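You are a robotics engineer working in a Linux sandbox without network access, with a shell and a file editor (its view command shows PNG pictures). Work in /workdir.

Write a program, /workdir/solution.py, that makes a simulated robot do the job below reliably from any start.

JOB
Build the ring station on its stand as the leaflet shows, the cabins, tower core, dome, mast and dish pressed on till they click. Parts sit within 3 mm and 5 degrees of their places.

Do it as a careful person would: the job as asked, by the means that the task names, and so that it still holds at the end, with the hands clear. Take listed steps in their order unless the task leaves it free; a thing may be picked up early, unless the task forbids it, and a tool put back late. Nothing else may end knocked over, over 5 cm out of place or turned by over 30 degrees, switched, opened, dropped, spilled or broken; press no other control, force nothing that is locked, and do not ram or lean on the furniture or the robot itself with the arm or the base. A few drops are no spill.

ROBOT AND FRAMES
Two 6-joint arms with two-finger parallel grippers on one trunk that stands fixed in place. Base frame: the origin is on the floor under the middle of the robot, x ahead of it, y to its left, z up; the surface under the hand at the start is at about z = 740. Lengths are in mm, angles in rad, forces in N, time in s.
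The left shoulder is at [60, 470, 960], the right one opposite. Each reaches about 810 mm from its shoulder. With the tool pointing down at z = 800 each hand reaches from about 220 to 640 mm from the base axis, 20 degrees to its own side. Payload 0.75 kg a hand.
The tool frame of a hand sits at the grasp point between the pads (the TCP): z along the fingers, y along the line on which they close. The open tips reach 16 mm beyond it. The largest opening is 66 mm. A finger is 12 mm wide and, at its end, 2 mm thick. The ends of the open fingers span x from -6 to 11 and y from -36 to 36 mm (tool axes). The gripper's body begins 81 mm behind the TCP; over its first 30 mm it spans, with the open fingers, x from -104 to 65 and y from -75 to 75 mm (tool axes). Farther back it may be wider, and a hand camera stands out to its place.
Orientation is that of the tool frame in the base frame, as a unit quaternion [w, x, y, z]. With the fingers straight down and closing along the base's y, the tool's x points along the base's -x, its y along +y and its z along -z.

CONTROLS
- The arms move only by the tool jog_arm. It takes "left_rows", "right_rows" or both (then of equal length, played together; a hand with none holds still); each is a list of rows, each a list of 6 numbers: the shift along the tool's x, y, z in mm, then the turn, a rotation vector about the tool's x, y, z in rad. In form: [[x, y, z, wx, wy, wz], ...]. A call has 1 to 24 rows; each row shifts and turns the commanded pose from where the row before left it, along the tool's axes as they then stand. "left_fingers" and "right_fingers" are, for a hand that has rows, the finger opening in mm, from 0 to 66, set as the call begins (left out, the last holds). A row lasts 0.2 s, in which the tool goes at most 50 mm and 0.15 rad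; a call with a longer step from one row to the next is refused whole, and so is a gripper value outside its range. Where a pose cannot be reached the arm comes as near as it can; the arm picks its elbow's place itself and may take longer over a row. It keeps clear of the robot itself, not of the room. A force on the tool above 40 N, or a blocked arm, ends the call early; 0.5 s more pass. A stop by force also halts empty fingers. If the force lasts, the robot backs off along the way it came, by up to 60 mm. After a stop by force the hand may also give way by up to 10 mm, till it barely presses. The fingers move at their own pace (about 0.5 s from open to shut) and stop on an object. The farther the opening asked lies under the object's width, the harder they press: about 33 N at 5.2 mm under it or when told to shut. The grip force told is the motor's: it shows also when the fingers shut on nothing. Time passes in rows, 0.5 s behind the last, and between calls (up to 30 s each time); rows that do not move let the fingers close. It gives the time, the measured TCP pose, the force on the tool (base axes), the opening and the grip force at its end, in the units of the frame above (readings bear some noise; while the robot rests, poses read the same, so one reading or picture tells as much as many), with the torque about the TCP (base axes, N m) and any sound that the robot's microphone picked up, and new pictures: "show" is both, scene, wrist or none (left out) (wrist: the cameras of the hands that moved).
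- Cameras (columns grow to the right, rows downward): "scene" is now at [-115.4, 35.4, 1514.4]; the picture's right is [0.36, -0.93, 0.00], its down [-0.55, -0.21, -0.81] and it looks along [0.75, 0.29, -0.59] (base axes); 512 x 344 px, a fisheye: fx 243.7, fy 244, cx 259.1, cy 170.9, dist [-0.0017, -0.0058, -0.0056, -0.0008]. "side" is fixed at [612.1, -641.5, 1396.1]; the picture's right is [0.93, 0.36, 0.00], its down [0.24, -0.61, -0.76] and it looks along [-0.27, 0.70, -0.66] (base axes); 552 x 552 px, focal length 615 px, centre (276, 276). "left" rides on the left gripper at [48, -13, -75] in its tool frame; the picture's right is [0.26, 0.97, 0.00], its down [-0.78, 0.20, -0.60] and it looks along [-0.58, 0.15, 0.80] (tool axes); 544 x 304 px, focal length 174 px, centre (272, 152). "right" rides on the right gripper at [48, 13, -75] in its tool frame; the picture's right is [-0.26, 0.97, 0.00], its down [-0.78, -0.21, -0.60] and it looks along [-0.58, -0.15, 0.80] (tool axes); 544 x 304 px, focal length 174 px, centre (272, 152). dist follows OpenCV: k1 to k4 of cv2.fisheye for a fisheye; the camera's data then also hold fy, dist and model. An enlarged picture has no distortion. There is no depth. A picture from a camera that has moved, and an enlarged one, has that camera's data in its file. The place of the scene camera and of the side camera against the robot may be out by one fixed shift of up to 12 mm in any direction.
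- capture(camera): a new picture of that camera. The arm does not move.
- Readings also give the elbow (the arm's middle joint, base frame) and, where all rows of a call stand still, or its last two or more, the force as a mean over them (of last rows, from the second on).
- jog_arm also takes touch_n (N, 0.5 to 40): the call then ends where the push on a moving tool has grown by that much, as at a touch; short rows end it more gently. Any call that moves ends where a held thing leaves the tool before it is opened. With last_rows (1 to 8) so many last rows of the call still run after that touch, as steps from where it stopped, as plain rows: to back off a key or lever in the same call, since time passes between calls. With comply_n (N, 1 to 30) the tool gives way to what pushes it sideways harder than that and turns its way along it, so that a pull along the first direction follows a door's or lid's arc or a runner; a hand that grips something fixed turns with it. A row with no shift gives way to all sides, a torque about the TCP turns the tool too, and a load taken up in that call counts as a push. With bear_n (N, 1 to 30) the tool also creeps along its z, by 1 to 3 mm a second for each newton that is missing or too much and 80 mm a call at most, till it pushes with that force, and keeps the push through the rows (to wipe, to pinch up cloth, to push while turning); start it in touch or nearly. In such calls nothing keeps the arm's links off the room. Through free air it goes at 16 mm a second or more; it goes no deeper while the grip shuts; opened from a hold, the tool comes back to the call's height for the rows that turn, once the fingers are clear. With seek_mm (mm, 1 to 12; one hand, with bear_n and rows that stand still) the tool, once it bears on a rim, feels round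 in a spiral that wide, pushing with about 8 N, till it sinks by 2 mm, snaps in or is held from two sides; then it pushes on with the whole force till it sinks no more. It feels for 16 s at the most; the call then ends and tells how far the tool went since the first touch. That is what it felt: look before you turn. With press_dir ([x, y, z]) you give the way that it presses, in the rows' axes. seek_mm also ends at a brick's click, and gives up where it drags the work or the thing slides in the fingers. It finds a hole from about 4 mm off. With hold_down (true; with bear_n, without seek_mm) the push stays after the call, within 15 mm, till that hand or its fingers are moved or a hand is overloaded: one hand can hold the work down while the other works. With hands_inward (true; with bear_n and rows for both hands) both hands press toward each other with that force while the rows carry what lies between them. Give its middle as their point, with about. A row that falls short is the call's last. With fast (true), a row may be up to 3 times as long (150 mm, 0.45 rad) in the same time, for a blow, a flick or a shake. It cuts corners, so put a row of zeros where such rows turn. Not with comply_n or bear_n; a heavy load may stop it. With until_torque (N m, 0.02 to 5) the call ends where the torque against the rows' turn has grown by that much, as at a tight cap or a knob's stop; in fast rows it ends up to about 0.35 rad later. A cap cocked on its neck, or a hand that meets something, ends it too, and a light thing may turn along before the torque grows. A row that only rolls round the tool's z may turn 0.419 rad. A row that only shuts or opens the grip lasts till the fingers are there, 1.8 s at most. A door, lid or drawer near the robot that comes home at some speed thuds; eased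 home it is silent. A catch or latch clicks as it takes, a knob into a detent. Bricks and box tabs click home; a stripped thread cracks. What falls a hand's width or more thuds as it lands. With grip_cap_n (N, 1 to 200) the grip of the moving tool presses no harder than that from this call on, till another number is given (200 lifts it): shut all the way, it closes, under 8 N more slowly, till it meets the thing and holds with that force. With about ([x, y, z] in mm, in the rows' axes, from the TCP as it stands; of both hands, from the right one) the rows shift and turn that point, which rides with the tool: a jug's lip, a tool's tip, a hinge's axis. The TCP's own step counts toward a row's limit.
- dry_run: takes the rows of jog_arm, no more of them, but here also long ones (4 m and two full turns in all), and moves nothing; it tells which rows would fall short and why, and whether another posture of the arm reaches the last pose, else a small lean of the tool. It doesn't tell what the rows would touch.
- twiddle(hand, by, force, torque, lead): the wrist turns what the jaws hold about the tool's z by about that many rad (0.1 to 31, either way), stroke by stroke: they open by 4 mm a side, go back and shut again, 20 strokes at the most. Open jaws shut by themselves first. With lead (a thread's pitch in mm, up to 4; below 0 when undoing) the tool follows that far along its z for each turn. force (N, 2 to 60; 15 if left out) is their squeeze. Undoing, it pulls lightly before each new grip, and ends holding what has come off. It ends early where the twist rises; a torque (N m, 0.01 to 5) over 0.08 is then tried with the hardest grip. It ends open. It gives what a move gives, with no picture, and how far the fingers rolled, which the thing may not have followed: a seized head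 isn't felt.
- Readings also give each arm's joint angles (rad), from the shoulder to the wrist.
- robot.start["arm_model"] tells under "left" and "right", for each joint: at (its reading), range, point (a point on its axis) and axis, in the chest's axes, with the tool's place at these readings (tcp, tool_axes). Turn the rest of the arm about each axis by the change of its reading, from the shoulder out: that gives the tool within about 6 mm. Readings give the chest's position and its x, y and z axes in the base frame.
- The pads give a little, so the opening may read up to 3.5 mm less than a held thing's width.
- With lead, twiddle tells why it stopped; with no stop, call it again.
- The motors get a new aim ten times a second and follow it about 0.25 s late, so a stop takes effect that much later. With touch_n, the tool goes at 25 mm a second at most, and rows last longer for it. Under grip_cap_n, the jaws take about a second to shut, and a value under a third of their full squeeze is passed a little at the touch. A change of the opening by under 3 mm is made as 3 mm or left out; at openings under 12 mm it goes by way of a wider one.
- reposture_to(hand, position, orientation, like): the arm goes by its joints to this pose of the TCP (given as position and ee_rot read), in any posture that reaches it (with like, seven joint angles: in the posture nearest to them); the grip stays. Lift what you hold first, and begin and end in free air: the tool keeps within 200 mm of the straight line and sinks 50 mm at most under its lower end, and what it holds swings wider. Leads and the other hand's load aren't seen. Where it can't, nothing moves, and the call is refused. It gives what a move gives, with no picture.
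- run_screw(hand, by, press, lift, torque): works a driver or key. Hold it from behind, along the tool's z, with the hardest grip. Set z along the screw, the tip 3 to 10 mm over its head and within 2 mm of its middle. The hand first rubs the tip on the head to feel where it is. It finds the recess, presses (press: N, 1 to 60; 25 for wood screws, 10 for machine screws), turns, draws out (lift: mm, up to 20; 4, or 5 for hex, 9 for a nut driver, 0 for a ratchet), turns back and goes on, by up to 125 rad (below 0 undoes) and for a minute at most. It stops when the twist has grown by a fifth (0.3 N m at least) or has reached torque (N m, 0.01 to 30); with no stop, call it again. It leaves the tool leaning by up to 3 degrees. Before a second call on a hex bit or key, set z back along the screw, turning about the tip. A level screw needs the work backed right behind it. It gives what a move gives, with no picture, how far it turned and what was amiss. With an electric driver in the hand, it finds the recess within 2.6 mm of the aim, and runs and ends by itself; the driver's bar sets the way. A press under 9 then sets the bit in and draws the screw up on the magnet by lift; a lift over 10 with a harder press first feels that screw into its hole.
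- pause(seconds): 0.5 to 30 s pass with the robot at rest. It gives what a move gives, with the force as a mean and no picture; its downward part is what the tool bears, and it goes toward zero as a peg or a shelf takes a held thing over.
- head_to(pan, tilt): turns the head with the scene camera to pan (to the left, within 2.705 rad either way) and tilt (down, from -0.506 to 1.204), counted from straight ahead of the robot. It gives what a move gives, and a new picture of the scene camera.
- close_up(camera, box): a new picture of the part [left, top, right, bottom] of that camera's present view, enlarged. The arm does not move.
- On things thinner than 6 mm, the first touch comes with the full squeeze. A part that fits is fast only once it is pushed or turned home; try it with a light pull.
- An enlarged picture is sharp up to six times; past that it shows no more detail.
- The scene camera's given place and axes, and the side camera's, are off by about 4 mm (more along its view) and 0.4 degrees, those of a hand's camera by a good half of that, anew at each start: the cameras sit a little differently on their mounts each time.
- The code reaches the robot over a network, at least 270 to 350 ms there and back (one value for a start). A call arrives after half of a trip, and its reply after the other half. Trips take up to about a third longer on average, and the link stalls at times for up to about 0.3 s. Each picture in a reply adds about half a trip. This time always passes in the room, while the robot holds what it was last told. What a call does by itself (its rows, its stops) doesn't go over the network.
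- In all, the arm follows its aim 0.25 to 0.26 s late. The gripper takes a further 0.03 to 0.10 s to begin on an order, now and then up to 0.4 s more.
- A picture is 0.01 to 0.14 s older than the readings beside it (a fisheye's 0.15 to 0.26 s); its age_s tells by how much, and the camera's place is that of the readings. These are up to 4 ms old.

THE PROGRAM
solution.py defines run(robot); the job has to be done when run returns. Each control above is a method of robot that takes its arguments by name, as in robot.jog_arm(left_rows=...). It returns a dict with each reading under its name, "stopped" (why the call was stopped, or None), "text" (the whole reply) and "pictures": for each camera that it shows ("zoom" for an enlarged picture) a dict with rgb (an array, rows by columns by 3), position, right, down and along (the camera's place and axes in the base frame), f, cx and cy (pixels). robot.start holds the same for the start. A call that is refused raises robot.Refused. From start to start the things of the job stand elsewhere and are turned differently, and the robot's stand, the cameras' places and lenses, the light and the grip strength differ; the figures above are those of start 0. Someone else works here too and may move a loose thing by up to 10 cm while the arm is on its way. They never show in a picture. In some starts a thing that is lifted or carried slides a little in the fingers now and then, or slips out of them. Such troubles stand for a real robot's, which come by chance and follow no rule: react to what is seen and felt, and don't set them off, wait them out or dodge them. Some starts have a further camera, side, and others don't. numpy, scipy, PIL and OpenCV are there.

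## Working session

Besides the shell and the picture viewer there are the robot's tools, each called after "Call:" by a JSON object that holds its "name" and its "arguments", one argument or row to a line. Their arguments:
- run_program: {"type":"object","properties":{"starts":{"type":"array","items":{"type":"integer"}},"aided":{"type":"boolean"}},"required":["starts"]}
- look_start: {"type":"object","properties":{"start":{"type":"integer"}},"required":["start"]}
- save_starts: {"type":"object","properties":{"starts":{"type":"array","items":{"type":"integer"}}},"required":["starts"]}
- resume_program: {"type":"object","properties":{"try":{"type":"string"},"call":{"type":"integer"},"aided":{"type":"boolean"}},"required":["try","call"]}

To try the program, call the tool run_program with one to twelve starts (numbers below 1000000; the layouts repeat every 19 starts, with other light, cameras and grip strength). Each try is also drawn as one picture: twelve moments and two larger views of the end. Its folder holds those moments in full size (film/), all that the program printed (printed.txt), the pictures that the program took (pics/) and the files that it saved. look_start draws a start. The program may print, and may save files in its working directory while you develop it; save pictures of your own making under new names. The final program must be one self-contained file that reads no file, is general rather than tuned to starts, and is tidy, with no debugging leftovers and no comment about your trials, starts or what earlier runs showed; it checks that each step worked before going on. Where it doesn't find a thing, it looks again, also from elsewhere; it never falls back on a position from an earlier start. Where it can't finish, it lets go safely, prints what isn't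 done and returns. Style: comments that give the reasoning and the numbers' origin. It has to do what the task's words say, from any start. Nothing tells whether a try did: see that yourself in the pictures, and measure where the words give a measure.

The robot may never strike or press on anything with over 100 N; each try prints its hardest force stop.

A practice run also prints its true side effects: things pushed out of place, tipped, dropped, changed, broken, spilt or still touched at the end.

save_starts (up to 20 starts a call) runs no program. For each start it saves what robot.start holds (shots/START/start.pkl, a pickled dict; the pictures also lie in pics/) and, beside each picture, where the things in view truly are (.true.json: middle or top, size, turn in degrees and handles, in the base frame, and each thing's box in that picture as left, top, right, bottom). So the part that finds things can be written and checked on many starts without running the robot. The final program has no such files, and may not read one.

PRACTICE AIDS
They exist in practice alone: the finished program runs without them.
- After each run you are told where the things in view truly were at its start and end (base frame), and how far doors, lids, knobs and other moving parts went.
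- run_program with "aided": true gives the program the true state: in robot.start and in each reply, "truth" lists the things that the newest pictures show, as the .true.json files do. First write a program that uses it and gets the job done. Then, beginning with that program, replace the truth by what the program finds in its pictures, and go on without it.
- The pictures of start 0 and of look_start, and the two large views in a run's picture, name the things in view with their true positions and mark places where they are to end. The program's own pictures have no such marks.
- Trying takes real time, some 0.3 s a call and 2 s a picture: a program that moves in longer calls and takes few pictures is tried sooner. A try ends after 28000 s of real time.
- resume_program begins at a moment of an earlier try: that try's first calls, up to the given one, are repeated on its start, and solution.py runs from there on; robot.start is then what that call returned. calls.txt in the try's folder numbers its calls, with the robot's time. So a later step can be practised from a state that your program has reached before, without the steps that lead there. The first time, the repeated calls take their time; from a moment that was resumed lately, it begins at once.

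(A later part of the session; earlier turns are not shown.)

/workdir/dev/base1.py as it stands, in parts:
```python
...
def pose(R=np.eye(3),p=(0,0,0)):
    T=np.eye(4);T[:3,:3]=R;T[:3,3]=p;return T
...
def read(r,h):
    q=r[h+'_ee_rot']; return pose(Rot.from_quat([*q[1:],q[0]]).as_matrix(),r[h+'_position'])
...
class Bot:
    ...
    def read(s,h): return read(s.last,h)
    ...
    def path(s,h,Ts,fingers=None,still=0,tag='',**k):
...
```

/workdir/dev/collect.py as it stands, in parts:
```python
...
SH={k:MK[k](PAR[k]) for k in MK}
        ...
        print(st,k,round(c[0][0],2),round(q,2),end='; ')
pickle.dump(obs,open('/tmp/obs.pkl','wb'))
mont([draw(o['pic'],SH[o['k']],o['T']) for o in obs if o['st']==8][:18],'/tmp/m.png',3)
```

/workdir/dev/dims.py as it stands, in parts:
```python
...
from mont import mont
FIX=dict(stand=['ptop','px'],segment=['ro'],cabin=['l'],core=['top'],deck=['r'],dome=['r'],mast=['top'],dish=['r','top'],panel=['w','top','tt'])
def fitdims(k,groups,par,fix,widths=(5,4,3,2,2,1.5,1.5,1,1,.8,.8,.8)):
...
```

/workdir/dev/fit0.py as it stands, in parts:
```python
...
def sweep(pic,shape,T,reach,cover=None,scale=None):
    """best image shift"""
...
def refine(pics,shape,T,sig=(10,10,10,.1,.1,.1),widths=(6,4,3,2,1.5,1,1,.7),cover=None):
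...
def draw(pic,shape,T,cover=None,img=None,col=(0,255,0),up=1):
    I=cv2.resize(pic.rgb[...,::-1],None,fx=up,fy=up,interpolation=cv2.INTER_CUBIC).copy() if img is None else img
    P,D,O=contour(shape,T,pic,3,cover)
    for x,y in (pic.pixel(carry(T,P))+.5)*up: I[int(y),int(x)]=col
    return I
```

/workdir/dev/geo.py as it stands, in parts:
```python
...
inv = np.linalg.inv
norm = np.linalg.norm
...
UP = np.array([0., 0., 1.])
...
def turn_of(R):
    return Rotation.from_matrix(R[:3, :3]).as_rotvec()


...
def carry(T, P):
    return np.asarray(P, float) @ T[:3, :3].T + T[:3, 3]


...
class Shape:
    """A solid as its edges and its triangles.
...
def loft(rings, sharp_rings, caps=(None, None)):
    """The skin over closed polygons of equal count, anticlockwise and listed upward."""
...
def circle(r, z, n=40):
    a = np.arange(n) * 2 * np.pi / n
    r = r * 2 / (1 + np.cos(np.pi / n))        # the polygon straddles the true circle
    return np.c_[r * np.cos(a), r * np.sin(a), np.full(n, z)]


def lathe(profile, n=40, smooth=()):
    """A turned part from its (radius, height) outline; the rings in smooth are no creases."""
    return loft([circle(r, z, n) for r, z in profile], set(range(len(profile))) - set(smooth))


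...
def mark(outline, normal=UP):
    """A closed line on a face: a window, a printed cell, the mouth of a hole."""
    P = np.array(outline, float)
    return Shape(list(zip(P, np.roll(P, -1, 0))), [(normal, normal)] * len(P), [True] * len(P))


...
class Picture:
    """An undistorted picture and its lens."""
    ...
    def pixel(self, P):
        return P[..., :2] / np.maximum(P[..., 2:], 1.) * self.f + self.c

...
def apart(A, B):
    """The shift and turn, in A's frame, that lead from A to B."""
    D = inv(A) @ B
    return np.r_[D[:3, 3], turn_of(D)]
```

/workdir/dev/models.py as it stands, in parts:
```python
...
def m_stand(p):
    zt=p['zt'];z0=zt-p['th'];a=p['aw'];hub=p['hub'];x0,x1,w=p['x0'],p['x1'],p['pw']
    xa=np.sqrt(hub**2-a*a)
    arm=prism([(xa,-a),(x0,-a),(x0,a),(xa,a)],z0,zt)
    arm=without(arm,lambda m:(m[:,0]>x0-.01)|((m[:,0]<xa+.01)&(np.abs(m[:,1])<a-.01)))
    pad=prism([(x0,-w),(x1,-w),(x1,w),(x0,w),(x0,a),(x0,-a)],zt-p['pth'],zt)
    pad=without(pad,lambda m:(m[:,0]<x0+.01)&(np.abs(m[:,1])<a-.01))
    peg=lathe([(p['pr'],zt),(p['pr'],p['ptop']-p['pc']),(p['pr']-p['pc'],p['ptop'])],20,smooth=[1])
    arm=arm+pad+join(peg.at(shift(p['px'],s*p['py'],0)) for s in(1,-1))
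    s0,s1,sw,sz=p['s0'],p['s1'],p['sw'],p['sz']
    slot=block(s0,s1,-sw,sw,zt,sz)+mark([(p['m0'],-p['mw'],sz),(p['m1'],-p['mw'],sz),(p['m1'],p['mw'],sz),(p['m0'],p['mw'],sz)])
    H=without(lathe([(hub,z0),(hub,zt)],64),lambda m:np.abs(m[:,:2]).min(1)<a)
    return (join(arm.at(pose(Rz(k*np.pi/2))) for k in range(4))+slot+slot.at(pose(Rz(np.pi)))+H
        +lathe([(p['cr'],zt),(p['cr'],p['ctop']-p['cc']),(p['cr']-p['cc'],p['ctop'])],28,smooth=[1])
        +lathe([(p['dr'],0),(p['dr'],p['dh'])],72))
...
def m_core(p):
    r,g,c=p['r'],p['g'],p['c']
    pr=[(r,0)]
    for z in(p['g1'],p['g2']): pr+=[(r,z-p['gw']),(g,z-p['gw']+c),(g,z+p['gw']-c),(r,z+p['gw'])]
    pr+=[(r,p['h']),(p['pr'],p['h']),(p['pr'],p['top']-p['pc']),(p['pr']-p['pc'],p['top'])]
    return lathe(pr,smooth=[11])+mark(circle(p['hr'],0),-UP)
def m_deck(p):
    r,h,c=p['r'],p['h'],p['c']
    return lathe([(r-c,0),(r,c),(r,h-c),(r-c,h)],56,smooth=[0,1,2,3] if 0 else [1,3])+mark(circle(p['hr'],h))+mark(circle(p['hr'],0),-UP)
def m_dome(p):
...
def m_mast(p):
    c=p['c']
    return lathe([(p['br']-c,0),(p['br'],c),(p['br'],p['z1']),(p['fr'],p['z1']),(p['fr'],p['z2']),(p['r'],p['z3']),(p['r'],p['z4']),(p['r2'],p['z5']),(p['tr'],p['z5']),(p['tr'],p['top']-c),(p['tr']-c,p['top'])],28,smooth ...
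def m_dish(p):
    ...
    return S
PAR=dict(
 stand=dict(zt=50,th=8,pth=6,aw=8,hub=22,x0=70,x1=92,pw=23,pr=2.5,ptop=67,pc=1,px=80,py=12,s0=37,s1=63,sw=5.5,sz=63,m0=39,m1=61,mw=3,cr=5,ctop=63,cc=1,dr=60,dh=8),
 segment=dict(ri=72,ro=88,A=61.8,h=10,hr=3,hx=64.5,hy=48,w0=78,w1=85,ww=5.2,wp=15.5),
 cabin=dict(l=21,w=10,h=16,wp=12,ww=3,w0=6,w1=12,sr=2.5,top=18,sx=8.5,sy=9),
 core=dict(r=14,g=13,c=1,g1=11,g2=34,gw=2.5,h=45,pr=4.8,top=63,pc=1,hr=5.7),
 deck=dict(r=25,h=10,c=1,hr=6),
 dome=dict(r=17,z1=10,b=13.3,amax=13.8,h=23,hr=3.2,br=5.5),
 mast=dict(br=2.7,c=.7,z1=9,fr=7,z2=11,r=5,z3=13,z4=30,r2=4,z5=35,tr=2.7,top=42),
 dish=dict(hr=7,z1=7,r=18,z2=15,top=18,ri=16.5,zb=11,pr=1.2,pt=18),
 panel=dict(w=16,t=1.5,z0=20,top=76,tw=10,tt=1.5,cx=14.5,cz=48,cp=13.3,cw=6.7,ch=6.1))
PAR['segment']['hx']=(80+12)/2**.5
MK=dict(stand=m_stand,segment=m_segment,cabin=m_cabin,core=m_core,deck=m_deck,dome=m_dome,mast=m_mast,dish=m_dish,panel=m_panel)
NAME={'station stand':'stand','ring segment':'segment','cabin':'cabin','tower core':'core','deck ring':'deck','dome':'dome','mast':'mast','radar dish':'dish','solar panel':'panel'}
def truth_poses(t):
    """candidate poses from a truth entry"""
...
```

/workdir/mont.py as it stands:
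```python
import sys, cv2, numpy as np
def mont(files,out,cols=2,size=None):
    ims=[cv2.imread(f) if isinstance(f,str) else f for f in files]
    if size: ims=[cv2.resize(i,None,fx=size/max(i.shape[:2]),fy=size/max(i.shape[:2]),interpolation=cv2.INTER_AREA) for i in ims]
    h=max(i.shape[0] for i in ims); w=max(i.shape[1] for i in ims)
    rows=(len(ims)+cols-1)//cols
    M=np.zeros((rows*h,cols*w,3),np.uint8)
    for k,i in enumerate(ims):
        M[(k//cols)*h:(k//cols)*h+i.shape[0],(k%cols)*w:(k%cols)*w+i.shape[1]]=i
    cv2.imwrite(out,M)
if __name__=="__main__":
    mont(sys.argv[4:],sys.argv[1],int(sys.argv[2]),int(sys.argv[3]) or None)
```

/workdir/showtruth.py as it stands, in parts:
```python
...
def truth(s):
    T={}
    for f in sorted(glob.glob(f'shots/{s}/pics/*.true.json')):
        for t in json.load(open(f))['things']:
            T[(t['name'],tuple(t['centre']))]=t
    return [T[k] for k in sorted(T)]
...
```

View /tmp/m.png

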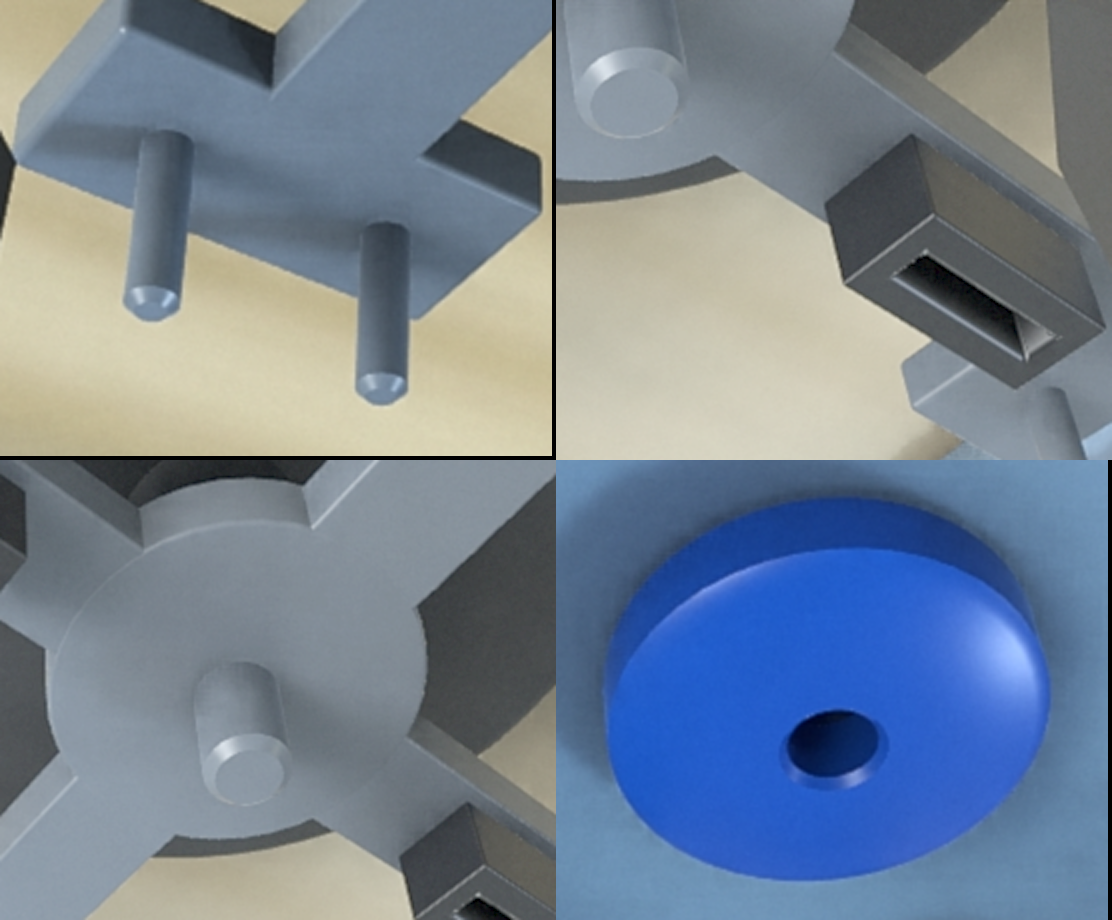

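```bash
cd /workdir/dev; python3 - <<'EOF'
s=open('models.py').read()
s=s.replace("(p['pr'],p['ptop']-p['pc']),(p['pr']-p['pc'],p['ptop'])],20,smooth=[1])","(p['pr'],p['pz']),(p['pr']-p['pc'],p['ptop'])],20)")
s=s.replace("(p['cr']-p['cc'],p['ctop'])],28,smooth=[1])","(p['cr']-p['cc'],p['ctop'])],28)")
s=s.replace("return lathe(pr,smooth=[11])+","return lathe(pr)+")
s=s.replace("""    r,h,c=p['r'],p['h'],p['c']
    return lathe([(r-c,0),(r,c),(r,h-c),(r-c,h)],56,smooth=[0,1,2,3] if 0 else [1,3])+mark(circle(p['hr'],h))+mark(circle(p['hr'],0),-UP)""",
"""    r,h=p['r'],p['h']
    return lathe([(r,0),(r,p['z1']),(p['r2'],h)],56,smooth=[2])+mark(circle(p['hr'],h))+mark(circle(p['hr'],0),-UP)""")
s=s.replace("28,smooth=[1,6,9])","28,smooth=[6])")
i=s.index('PAR=dict(');j=s.index('MK=dict')
s=s[:i]+"""PAR=dict(
 stand=dict(zt=49,th=7.6,pth=7.5,aw=8,hub=22,x0=68.2,x1=90.4,pw=22.8,pr=2.4,ptop=67,pz=65.6,pc=1.2,px=80,py=12,s0=34.2,s1=61.8,sw=5.9,sz=61,m0=37.3,m1=58.7,mw=2.6,cr=5,ctop=62,cc=1.2,dr=60,dh=12),
 segment=dict(ri=72.3,ro=89,A=61,h=10,hr=2.7,hx=65.05,hy=48.08,w0=77.5,w1=84.3,ww=5.4,wp=16.7),
 cabin=dict(l=21,w=10,h=18,wp=12.2,ww=3,w0=8.5,w1=13.5,sr=2.4,top=19.5,sx=8,sy=8),
 core=dict(r=14.2,g=13.2,c=1,g1=10.7,g2=34.2,gw=2.5,h=45,pr=5,top=63,pc=1.2,hr=6.2),
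 deck=dict(r=25,h=10,z1=8,r2=21,hr=6.2),
 dome=dict(r=17,z1=10,b=14,amax=13.8,h=23.5,hr=3.2,br=6.2),
 mast=dict(br=2.4,c=.9,z1=9,fr=7,z2=11,r=4.8,z3=13,z4=31,r2=3.8,z5=35,tr=2.4,top=42),
 dish=dict(hr=7,z1=7,r=18,z2=14,top=18,ri=16.7,zb=11,pr=1.3,pt=17),
 panel=dict(w=16,t=2,z0=20,top=76,tw=10.7,tt=1.5,cx=14.35,cz=48.15,cp=13.66,cw=6.6,ch=6.1))
"""+s[j:]
open('models.py','w').write(s)
s=open('dims.py').read()
s=s.replace("stand=['ptop','px'],segment=['ro']","stand=['zt','px'],segment=['hy']")
open('dims.py','w').write(s)
s=open('collect.py').read()
s=s.replace("pickle.dump(obs","""import json,cv2
TR=truth(0)
for n,ks in {4:['stand'],5:['stand'],6:['dish','dome','mast'],7:['core','panel'],8:['deck','panel'],9:['segment','cabin']}.items():
    d=json.load(open(f'runs/002_start0/pics/{n:03d}_zoom.json'));d['rgb']=cv2.imread(f'runs/002_start0/pics/{n:03d}_zoom.png')[...,::-1].copy()
    for k in ks:
        pic=Picture(d)
        t=min([t for t in TR if NAME[t['name']]==k],key=lambda t:norm(pic.pixel(carry(inv(pic.read),t['centre']))-[272,272]))
        c=[(*sweep(pic,SH[k],inv(pic.read)@W,60),W) for W in truth_poses(t)]
        c.sort(key=lambda x:-x[0])
        T,q,M,W=max([(*refine([pic],SH[k],T,sig=(1,1,1,.05,.05,.05)),W) for s,T,W in c[:3]],key=lambda x:x[1])
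        obs.append(dict(st=0,k=k,h='side',pic=pic,T=T,q=q,W=W,t=t));pic._slopes={};del pic.maps
pickle.dump(obs""")
open('collect.py','w').write(s)
EOF
python3 collect.py >/dev/null;python3 dims.py stand segment cabin core deck dome mast dish panel
cat > /tmp/a.py <<'EOF'
import sys,pickle; sys.path.insert(0,'/workdir/dev')
from geo import *
import base1
np.set_printoptions(precision=1,suppress=True,linewidth=200)
obs=pickle.load(open('/tmp/obs.pkl','rb'))
for o in obs:
    if o['h']=='side' or o['k'] not in('stand','cabin','segment') or (o['k']=='stand' and o['pic'].f>450): continue
    C=o['W']@inv(o['T']); R=o['pic'].read; H=base1.read(o['state'],o['h']); Ht=C@inv(R)@H
    print(o['st'],o['k'],'q%.2f'%o['q'],'tcp err',Ht[:3,3]-H[:3,3],'rot(tool)',np.degrees(turn_of(inv(H)@Ht)),'q',np.array(o['state'][o['h']+'_joint angles'])[base1.USE].round(1))
EOF
python3 /tmp/a.py
```

```text
stand q 0.68 th=7.56 pth=7.48 aw=7.99 hub=22.01 x0=68.13 x1=90.32 pw=22.74 pr=2.46 ptop=67.21 pz=67.18 pc=-0.03 py=12.00 s0=34.08 s1=61.86 sw=5.84 sz=60.97 m0=37.31 m1=58.27 mw=1.77 cr=4.92 ctop=61.97 cc=-0.01 dr=59.92 dh=12.06
segment q 0.88 ri=72.22? ro=89.13? A=60.54 h=9.39 hr=2.69 hx=65.26? w0=77.41? w1=84.22? ww=5.42 wp=16.68
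cabin q 0.79 w=10.01 h=17.79 wp=12.23 ww=3.02 w0=8.49 w1=13.41 sr=2.40 top=19.43 sx=8.11 sy=8.17
core q 0.76 r=14.28 g=13.30 c=1.04 g1=10.74 g2=34.16 gw=2.54 h=44.91 pr=5.03 pc=0.01 hr=6.27
deck q 0.89 h=8.70 z1=6.96 r2=21.00? hr=6.22
dome q 0.99 z1=9.57? b=15.10? amax=14.04? h=23.50? hr=3.20? br=6.20?
mast q 0.76 br=2.37 c=0.79 z1=8.92 fr=6.76 z2=11.04 r=4.77 z3=12.95 z4=31.23? r2=3.82 z5=35.06 tr=2.38
dish q 0.81 hr=6.90 z1=7.00? z2=13.94 ri=16.73 zb=11.03? pr=1.28 pt=17.08
panel q 0.82 t=1.97 z0=17.40 tw=10.89 cx=14.41 cz=47.11 cp=14.25 cw=6.61 ch=6.39
4 stand q0.72 tcp err [0.2 0.1 3.5] rot(tool) [-0.7 -1.6  1.7] q [ 0.7  0.2  2.   0.   0.6 -0.1]
4 stand q0.75 tcp err [-5.6  0.6  0.4] rot(tool) [-1.6  0.6  1.7] q [ 1.   0.2  2.1 -0.7  0.6  1.4]
4 stand q0.77 tcp err [ 4.8 -4.2  3.1] rot(tool) [ 1.8 -0.8  1.5] q [ 0.4  0.2  2.1  0.9  0.7 -1.7]
4 stand q0.71 tcp err [-2.2 -8.8 -2.3] rot(tool) [0.9 1.2 1.8] q [ 0.7  0.1  2.5  2.8  0.3 -2.9]
4 cabin q0.78 tcp err [-0.   3.1 -1.8] rot(tool) [ 0.7  0.3 -1.3] q [ 0.7  0.7  1.5  0.6  0.6 -1.1]
4 segment q0.81 tcp err [1.7 3.6 1.4] rot(tool) [-0.1  2.7 -1.5] q [0.7 0.6 1.5 0.  1.  0.3]
4 segment q0.83 tcp err [ 2.8 -1.1 -4.3] rot(tool) [ 1.2 -0.3 -1.2] q [ 0.5  0.4  2.   0.9  0.5 -1.6]
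4 cabin q0.84 tcp err [0.2 4.5 0.7] rot(tool) [-0.3  1.3 -1.3] q [0.9 0.9 1.1 0.  1.2 0.4]
4 cabin q0.78 tcp err [-0.7  2.6 -1.5] rot(tool) [ 0.7  0.  -1.3] q [ 0.8  0.5  1.8  0.7  0.5 -1.1]
8 stand q0.64 tcp err [ 3.7 -5.5 -2.7] rot(tool) [ 0.7  2.5 -1. ] q [ 0.9  0.4  1.7 -0.1  0.7  0.2]
8 stand q0.75 tcp err [ 8.  -7.6 -1.7] rot(tool) [ 2.8  0.8 -1.1] q [ 1.1  0.4  1.7 -0.6  0.8  1.4]
8 stand q0.68 tcp err [ 0.1  1.  -1.2] rot(tool) [-1.7  0.3 -1.2] q [ 0.7  0.3  1.9  0.8  0.5 -1.4]
8 stand q0.76 tcp err [4.3 7.3 1.3] rot(tool) [-1.3 -1.1 -1.2] q [ 0.8  0.3  2.2  2.1  0.1 -2.2]
8 cabin q0.92 tcp err [ 1.  -7.9 -0.1] rot(tool) [-2.9 -3.3  1.6] q [0.7 0.9 0.9 0.  1.3 0.2]
8 cabin q0.84 tcp err [-5.6 -4.5 -2.9] rot(tool) [-3.4  1.2  3.5] q [ 0.5  0.6  1.6  0.7  0.7 -1.4]
8 segment q0.93 tcp err [ 3.8 -8.1 -0.7] rot(tool) [-3.3 -1.8  2.8] q [0.6 0.5 1.6 0.  1.  0. ]
8 segment q0.93 tcp err [-5.1 -2.6 -3.8] rot(tool) [-1.6  3.9  3.3] q [ 0.3  0.4  2.   0.8  0.7 -1.8]
8 cabin q0.90 tcp err [ 0.7 -8.7 -0. ] rot(tool) [-2.2 -3.7  2.2] q [0.8 0.7 1.3 0.  1.1 0.2]
8 cabin q0.84 tcp err [-6.3 -4.2 -2.2] rot(tool) [-3.2  0.8  3.8] q [ 0.6  0.5  1.8  0.7  0.6 -1.4]
```

```bash
cd /workdir/dev; python3 - <<'EOF'
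s=open('models.py').read()
i=s.index('PAR=dict(');j=s.index('MK=dict')
s=s[:i]+"""PAR=dict(
 stand=dict(zt=48,th=7.55,pth=7.5,aw=8,hub=22,x0=68.15,x1=90.3,pw=22.75,pr=2.45,ptop=67,pz=65.8,pc=1.2,px=80,py=12,s0=34.1,s1=61.85,sw=5.85,sz=60,m0=37.3,m1=58.7,mw=2.6,cr=4.93,ctop=62,cc=1.2,dr=60,dh=9),
 segment=dict(ri=72.2,ro=89.1,A=60.6,h=9.5,hr=2.7,hx=65.2,hy=48.08,w0=77.4,w1=84.2,ww=5.4,wp=16.7),
 cabin=dict(l=20.75,w=9.85,h=17.55,wp=12,ww=3,w0=8.3,w1=13.2,sr=2.4,top=19.2,sx=8,sy=8),
 core=dict(r=14,g=13,c=1,g1=10.5,g2=33.5,gw=2.5,h=44,pr=4.93,top=63,pc=1.2,hr=6.2),
 deck=dict(r=25,h=10,z1=8,r2=21,hr=6.2),
 dome=dict(r=17,z1=10,b=14,amax=13.8,h=23.5,hr=3.2,br=6.2),
 mast=dict(br=2.4,c=.9,z1=9,fr=7,z2=11,r=4.8,z3=13,z4=31,r2=3.8,z5=35,tr=2.4,top=42),
 dish=dict(hr=7,z1=7,r=18,z2=14,top=18,ri=16.7,zb=11,pr=1.3,pt=17),
 panel=dict(w=16,t=2,z0=20,top=76,tw=10.7,tt=1.5,cx=14.35,cz=48.15,cp=13.66,cw=6.6,ch=6.1))
"""+s[j:]
open('models.py','w').write(s)
EOF
cat > /tmp/a.py <<'EOF'
import sys,pickle; sys.path.insert(0,'/workdir/dev');sys.path.insert(0,'/workdir')
from fit0 import *;from models import *;from mont import mont
obs=pickle.load(open('/tmp/obs.pkl','rb'));ims=[]
for o in obs:
    if o['h']!='side': continue
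    S=MK[o['k']](PAR[o['k']]);p=o['pic']
    T,q,M=refine([p],S,o['T'],sig=(30,30,30,.1,.1,.1),widths=(3,2,2,1.5,1,1,1,.7,.7))
    T0=inv(p.read)@o['W'];print(o['k'],'%.2f'%q,'dist true %.1f fit %.1f'%(norm(T0[:3,3]),norm(T[:3,3])),'ratio %.4f'%(norm(T[:3,3])/norm(T0[:3,3])),'tilt %.1f'%np.degrees(np.arccos(T0[:3,2]@T[:3,2])))
    if p.f>3000 and o['k'] in('deck','dome','dish','stand','panel','core'):
        I=draw(p,S,T,up=2,col=(0,0,255));u=p.pixel(carry(T,S.ends.reshape(-1,3)))*2;a=np.maximum(u.min(0).astype(int)-15,0);b=u.max(0).astype(int)+15
        I=I[a[1]:b[1],a[0]:b[0]]
        if o['k']=='stand': I=I[400:,120:640]
        if len(ims)<6 and not(o['k']=='panel' and len(ims)==5): ims.append(I[:520,:520])
mont(ims,'/tmp/m.png',3)
EOF
python3 /tmp/a.py
```

```text
stand 0.74 dist true 938.1 fit 931.7 ratio 0.9931 tilt 0.8
stand 0.75 dist true 930.2 fit 916.9 ratio 0.9857 tilt 0.1
dish 0.93 dist true 825.8 fit 812.3 ratio 0.9837 tilt 0.3
dome 0.99 dist true 816.3 fit 801.0 ratio 0.9813 tilt 0.2
mast 0.81 dist true 774.7 fit 764.6 ratio 0.9870 tilt 5.5
core 0.81 dist true 817.7 fit 805.4 ratio 0.9849 tilt 0.3
panel 0.78 dist true 796.0 fit 799.7 ratio 1.0047 tilt 1.7
deck 0.80 dist true 768.2 fit 756.7 ratio 0.9851 tilt 0.1
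panel 0.75 dist true 747.9 fit 755.0 ratio 1.0095 tilt 2.3
segment 0.97 dist true 1147.9 fit 1133.2 ratio 0.9871 tilt 0.7
cabin 0.82 dist true 1052.2 fit 1041.4 ratio 0.9897 tilt 1.6
```

View /tmp/m.png

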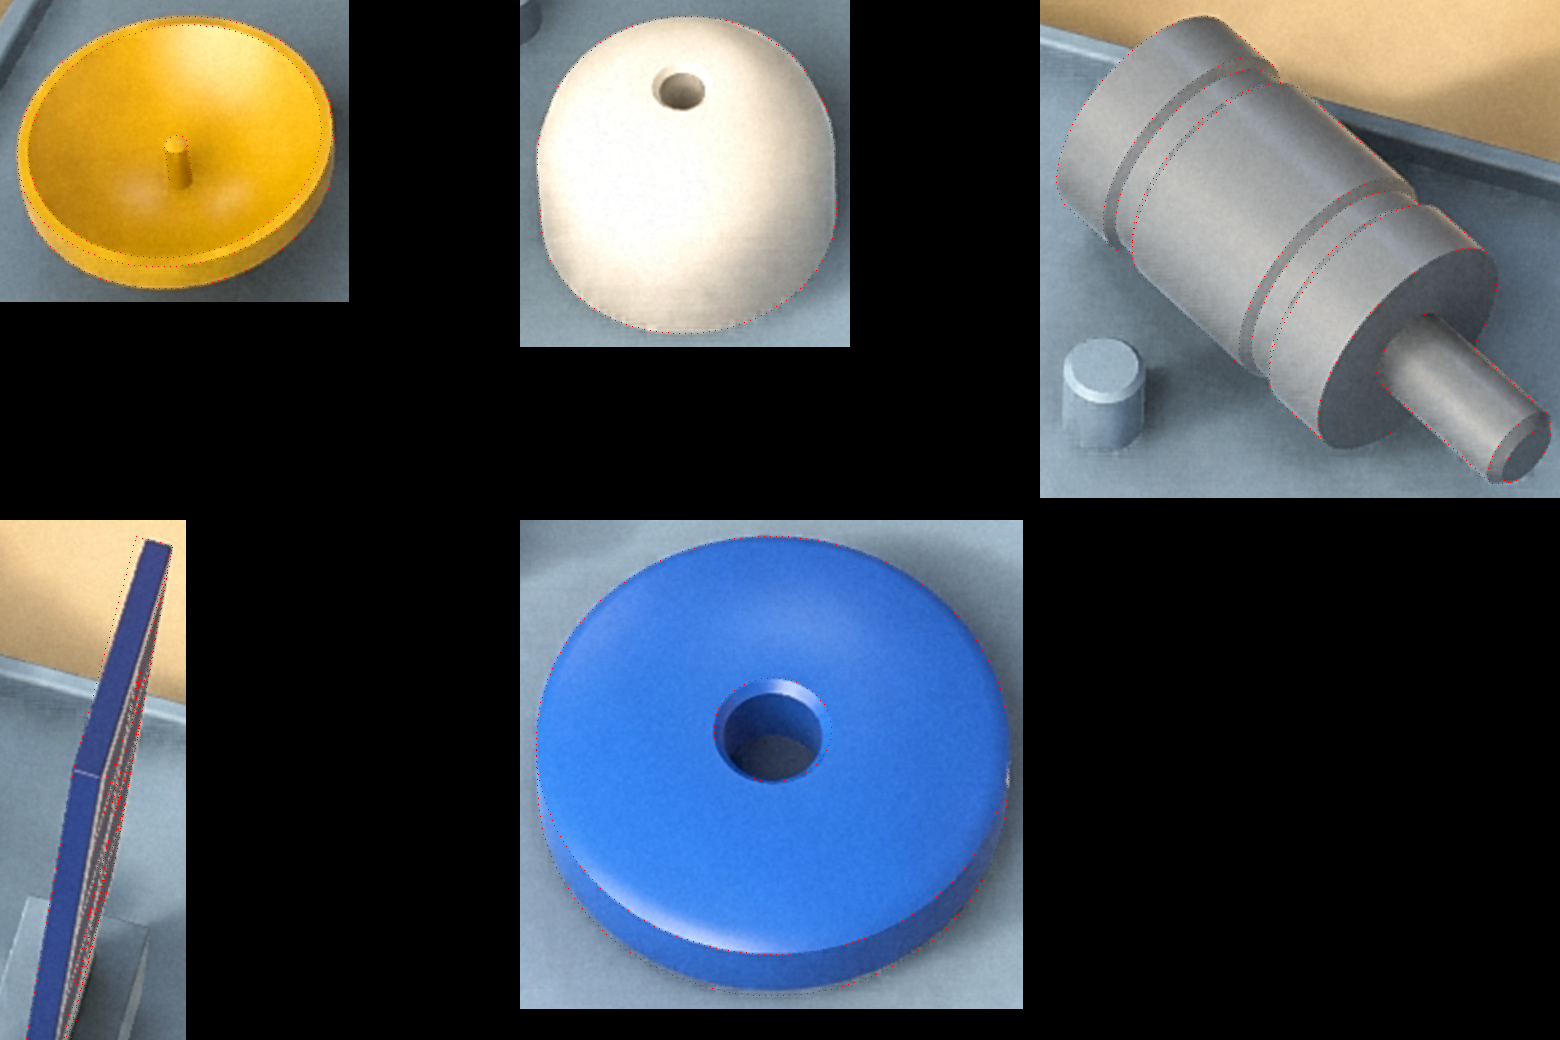

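```bash
cd /workdir; python3 - <<'EOF'
import cv2,numpy as np
from mont import mont
P='runs/004_start0/pics/'
g=lambda I:(255*(I/255.)**.5).astype('uint8')
ims=[]
for n in ('066','071'):
    I=g(cv2.resize(cv2.imread(P+n+'_right.png')[80:],None,fx=2.5,fy=2.5,interpolation=cv2.INTER_CUBIC))
    for x in range(0,544,50): cv2.putText(I,str(x),(int(x*2.5),12),0,.4,(0,0,255));cv2.line(I,(int(x*2.5),0),(int(x*2.5),6),(0,0,255))
    ims.append(I)
mont(ims,'/tmp/m.png',1)
EOF
```

```text
(no output)
```

View /tmp/m.png

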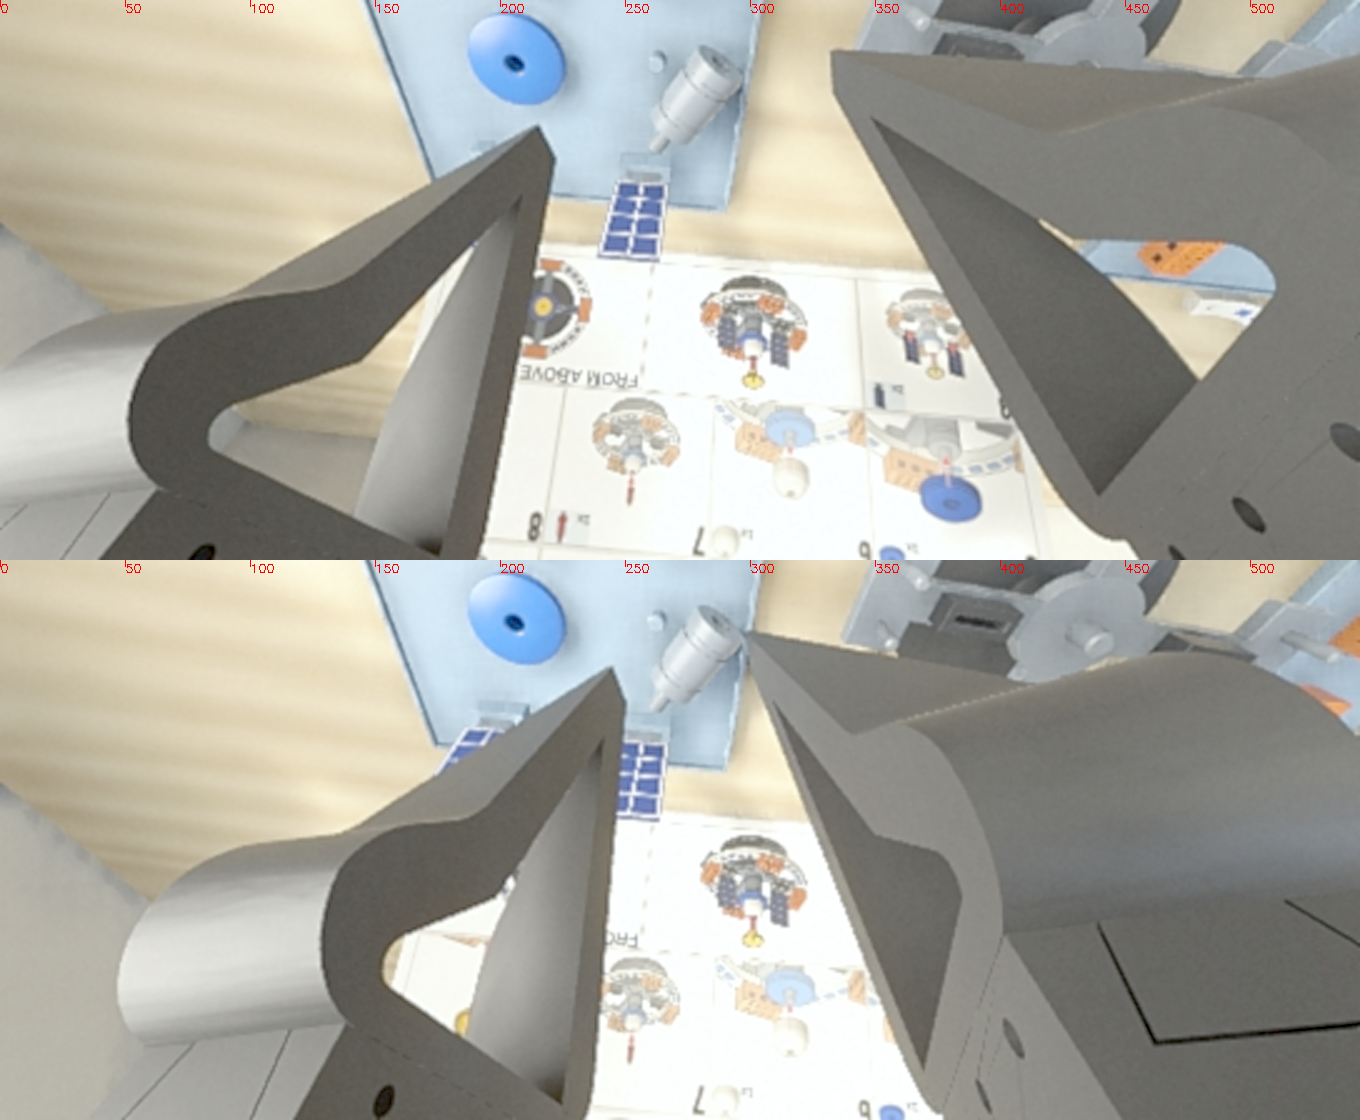

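```bash
cd /workdir/dev; cat > /tmp/a.py <<'EOF'
import sys,pickle,json; sys.path.insert(0,'/workdir/dev')
from geo import *
import base1
np.set_printoptions(precision=3,suppress=True,linewidth=200)
M={}
for st in range(10):
    s=pickle.load(open(f'/workdir/shots/{st}/start.pkl','rb'))
    for h in('left','right'):
        p=Picture(s['pictures'][h]);M.setdefault(h,[]).append(inv(base1.read(s,h))@p.read)
    print(st,[s['pictures'][c]['f'] for c in('left','right','scene')],s['pictures']['scene']['position'],s['head pan, tilt'],s['pictures']['left']['rgb'].shape,s['chest position'],M['right'][-1][:3,3],s['left_position'],s['right_position'])
for h in M: print(np.mean(M[h],0)[:3],np.std(M[h],0).max())
C=np.mean(M['right'],0)
def ray(x,y): return C[:3,:3]@np.array([(x/2.5-272)/174.2,(y/2.5+80-152)/174.2,1])
def tri(a,b,sg):
    r1,r2=ray(*a),ray(b[0],b[1]-560);o1=C[:3,3]-[0,sg*33,0];o2=C[:3,3]-[0,sg*15,0]
    t=np.linalg.lstsq(np.c_[r1,-r2],o2-o1,rcond=None)[0];return (o1+t[0]*r1).round(1)
for n,a,b in [('A',(538,126),(611,668)),('B',(554,159),(625,703)),('C',(352,279),(476,815)),('D',(162,489),(350,1025)),('E',(228,297),(340,834)),('F',(522,195),(603,738)),('bulge',(128,420),(321,950))]: print('L',n,tri(a,b,-1))
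for n,a,b in [('A',(832,51),(746,630)),('B',(833,90),(752,665)),('C',(1045,135),(853,737)),('far',(1098,495),(923,1075)),('E',(1255,76),(1090,668))]: print('R',n,tri(a,b,1))
def onx(a,x,sg,op): r=ray(*a);o=C[:3,3]-[0,sg*op/2,0];return (o+r*(x-o[0])/r[0]).round(1)
def ony(a,y,sg,op): r=ray(*a);o=C[:3,3]-[0,sg*op/2,0];return (o+r*(y-o[1])/r[1]).round(1)
print([ony(a,0,-1,66) for a in[(538,126),(554,159),(352,279),(250,298),(160,345),(128,420),(162,489),(485,555)]])
print(onx((145,1047-560),25,-1,30),onx((118,980-560),30,-1,30))
EOF
python3 /tmp/a.py
```

```text
0 [174.2, 174.2, 243.7] [-115.4   35.4 1514.4] [0.368, 0.63] (304, 544, 3) [-0.0, 0.0, 960.0] [ 47.924  12.733 -74.96 ] [341.5, 87.0, 968.1] [326.8, -131.1, 1043.1]
1 [174.2, 174.2, 243.7] [-117.8  -10.5 1498.3] [-0.117, 0.799] (304, 544, 3) [-0.1, 0.1, 959.9] [ 47.451  12.835 -75.254] [338.4, 98.0, 998.1] [301.0, -185.4, 1093.6]
2 [174.2, 174.2, 243.7] [-136.1   -0.2 1475.9] [-0.002, 1.077] (304, 544, 3) [-0.0, -0.1, 959.9] [ 47.399  12.787 -74.933] [346.7, 63.0, 966.3] [362.6, -206.3, 1048.6]
3 [174.2, 174.2, 243.7] [-117.1    0.  1498.4] [0.0, 0.799] (304, 544, 3) [-0.3, 0.1, 959.8] [ 47.855  12.435 -75.258] [329.6, 124.5, 1004.9] [409.1, -243.2, 1002.3]
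4 [174.2, 174.2, 243.7] [-120.6  -31.9 1502.1] [-0.353, 0.759] (304, 544, 3) [0.0, -0.1, 959.8] [ 47.325  12.843 -74.909] [286.4, -22.4, 967.3] [298.4, -347.9, 1083.7]
5 [174.2, 174.2, 243.7] [-113.3  -20.1 1509.2] [-0.211, 0.684] (304, 544, 3) [0.0, -0.0, 960.1] [ 47.654  12.599 -74.991] [288.0, 12.9, 1054.6] [412.2, -359.1, 1049.1]
6 [174.2, 174.2, 243.7] [-138.2   10.3 1474.7] [0.15, 1.094] (304, 544, 3) [-0.0, 0.0, 959.9] [ 47.827  12.593 -74.94 ] [341.0, 87.2, 967.8] [399.0, -307.9, 993.7]
7 [174.2, 174.2, 243.7] [-126.1   22.3 1489.7] [0.269, 0.899] (304, 544, 3) [-0.0, -0.1, 960.0] [ 47.529  12.591 -75.045] [344.2, 74.4, 1018.3] [420.7, -245.0, 1010.0]
8 [174.2, 174.2, 243.7] [-134.4  -19.7 1480. ] [-0.265, 1.023] (304, 544, 3) [0.0, 0.1, 960.1] [ 47.406  12.635 -75.22 ] [340.6, 89.3, 1016.5] [447.4, -309.5, 995.3]
9 [174.2, 174.2, 243.7] [-113.   -20.1 1509.8] [-0.209, 0.677] (304, 544, 3) [-0.1, -0.1, 960.0] [ 47.731  12.342 -75.114] [345.7, 63.8, 967.3] [415.5, -326.7, 1026.4]
[[  0.256  -0.776  -0.576  47.713]
 [  0.967   0.206   0.153 -12.808]
 [  0.     -0.596   0.803 -74.507]] 0.4970757253894061
[[ -0.257  -0.776  -0.576  47.61 ]
 [  0.966  -0.206  -0.153  12.639]
 [  0.     -0.596   0.803 -75.062]] 0.20538225582664438
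L A [ 7.5  0.8 13.6]
L B [-1.   1.3 12. ]
L C [ 16.   -6.9 -37.3]
L D [ 18.5  -5.8 -61.6]
L E [ 16.9 -26.2 -37. ]
L F [ 1.2 -0.9 -3.8]
L bulge [ 24.5  -5.2 -58.9]
R A [ 8.1  1.8 13.7]
R B [-1.3  1.8 14.5]
R C [ 17.9   8.  -38.9]
R far [-16.9   8.8 -57.7]
R E [  9.   41.7 -25. ]
[array([ 6.8,  0. , 15.2]), array([-2.5,  0. , 14.6]), array([ 20.1,   0. , -42.3]), array([ 26.7,   0. , -49.9]), array([ 29. ,   0. , -56.1]), array([ 26.9,  -0. , -60.6]), array([ 21.7,   0. , -63.1]), array([-19.9,   0. , -57.8])]
[ 25.  -14.  -64.4] [ 30.  -12.  -62.7]
```

```bash
cd /workdir/dev; cat >> models.py <<'EOF'
def rect(x0,x1,y0,y1,z): return [(x0,y0,z),(x1,y0,z),(x1,y1,z),(x0,y1,z)]
def m_fingers(p,op=66):
    out=Shape()
    for s in(1,-1):
        def R(x0,x1,y0,y1,z):
            a,b=sorted((s*(y0+op/2),s*(y1+op/2)));return rect(x0,x1,a,b,z)
        K=R(p['kx0'],p['kx1'],p['ky0'],p['ky1'],p['kz'])
        tip=loft([K,R(p['tx0'],p['tx1'],p['ty0'],p['ty1'],p['tz'])],{1})
        base=loft([R(-19,19,8,28,-81),R(-19,25,8,29,-58),R(-17,22.5,8,29,-48),K],())
        out=out+tip+Shape(tris=base.tris)
    return out
MK['fingers']=m_fingers
PAR['fingers']=dict(tx0=-1.3,tx1=8,ty0=.9,ty1=2.5,tz=14.5,kx0=-13,kx1=17,ky0=7.5,ky1=27,kz=-37)
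EOF
cat > /tmp/a.py <<'EOF'
import sys,pickle,json; sys.path.insert(0,'/workdir/dev')
from dims import *
import base1
np.set_printoptions(precision=2,suppress=True,linewidth=200)
def nominal(h):
    sg=1 if h=='right' else -1
    R=np.array([[-.257*sg,-.776,-.576],[.966,-.206*sg,-.153*sg],[0,-.596,.803]]);return pose(Rotation.from_matrix(R).as_matrix(),[47.65,12.7*sg,-74.8])
G=[];S=MK['fingers'](PAR['fingers'])
for st in range(10):
    s=pickle.load(open(f'/workdir/shots/{st}/start.pkl','rb'))
    for h in('left','right'):
        p=Picture(s['pictures'][h]);T=inv(nominal(h));T=refine([p],S,T,sig=(3,3,3,.005,.005,.005),widths=(6,5,4,3,3,2,2,1.5,1))[0];G.append(dict(T=T,pics=[p],h=h))
par=PAR['fingers']
for rep in range(2):
  fitdims('fingers',G,par,['tz','tx1','kz'],widths=(3,2,2,1.5,1.5,1,1,1,.7,.7))
S=MK['fingers'](par);D=[]
for g in G:
    T,q,M=refine(g['pics'],S,g['T'],sig=(3,3,3,.01,.01,.01),widths=(2,1,1,.7,.7));d=apart(np.eye(4),inv(nominal(g['h'])@T));D.append(d);print(g['h'],'%.2f'%q,d[:3],np.degrees(d[3:]))
print(np.mean(D,0),np.std(D,0))
mont([draw(g['pics'][0],S,g['T'],up=2)[160:] for g in G[:2]],'/tmp/m.png',1)
EOF
python3 /tmp/a.py
```

```text
fingers q 0.60 tx0=-2.91? ty0=0.99? ty1=2.60? kx0=-12.34? kx1=16.29? ky0=7.04? ky1=26.98?
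fingers q 0.62 tx0=-3.56? ty0=1.44? ty1=2.91? kx0=-12.29? kx1=16.26? ky0=6.91? ky1=26.37?
left 0.56 [ 1.58  0.33 -2.51] [0.31 1.65 0.97]
right 0.71 [ 0.81 -1.21 -2.28] [0.02 2.03 0.19]
left 0.70 [-0.55 -1.67 -3.39] [ 0.35  1.86 -0.03]
right 0.74 [ 4.8   0.36 -6.64] [-0.01  1.71 -0.2 ]
left 0.54 [-2.46 -0.59 -4.31] [-2.35  1.86 -1.88]
right 0.71 [ 0.56  0.26 -4.9 ] [0.33 2.1  0.16]
left 0.65 [-0.74 -1.72 -2.17] [-0.32  1.82 -1.06]
right 0.73 [ 0.34  1.78 -5.03] [0.15 2.05 0.14]
left 0.71 [ 3.29  2.35 -3.73] [-0.33  1.81 -0.31]
right 0.74 [ 1.41 -0.94 -6.37] [0.1  1.85 0.04]
left 0.74 [-1.34  0.97 -6.22] [-0.05  1.97 -0.04]
right 0.46 [-1.63  1.27 -3.1 ] [ 2.17 -7.33  1.67]
left 0.75 [ 3.21 -1.15 -6.08] [-0.24  1.77 -0.05]
right 0.59 [-7.54  0.98 16.2 ] [6.82 3.14 3.75]
left 0.45 [ 0.41  0.84 -1.7 ] [0.59 2.24 0.48]
right 0.53 [-0.4   1.27 -5.51] [-2.    0.44  0.94]
left 0.75 [-1.93  2.55 -5.05] [-0.04  2.    0.04]
right 0.78 [ 0.11  0.55 -4.3 ] [0.24 2.05 0.17]
left 0.64 [-0.74  0.82 -3.51] [-0.84  1.99 -0.34]
right 0.76 [  4.85   1.24 -10.52] [0.22 1.94 0.03]
[ 0.2   0.41 -3.56  0.    0.03  0.  ] [2.7  1.23 4.95 0.03 0.04 0.02]
```

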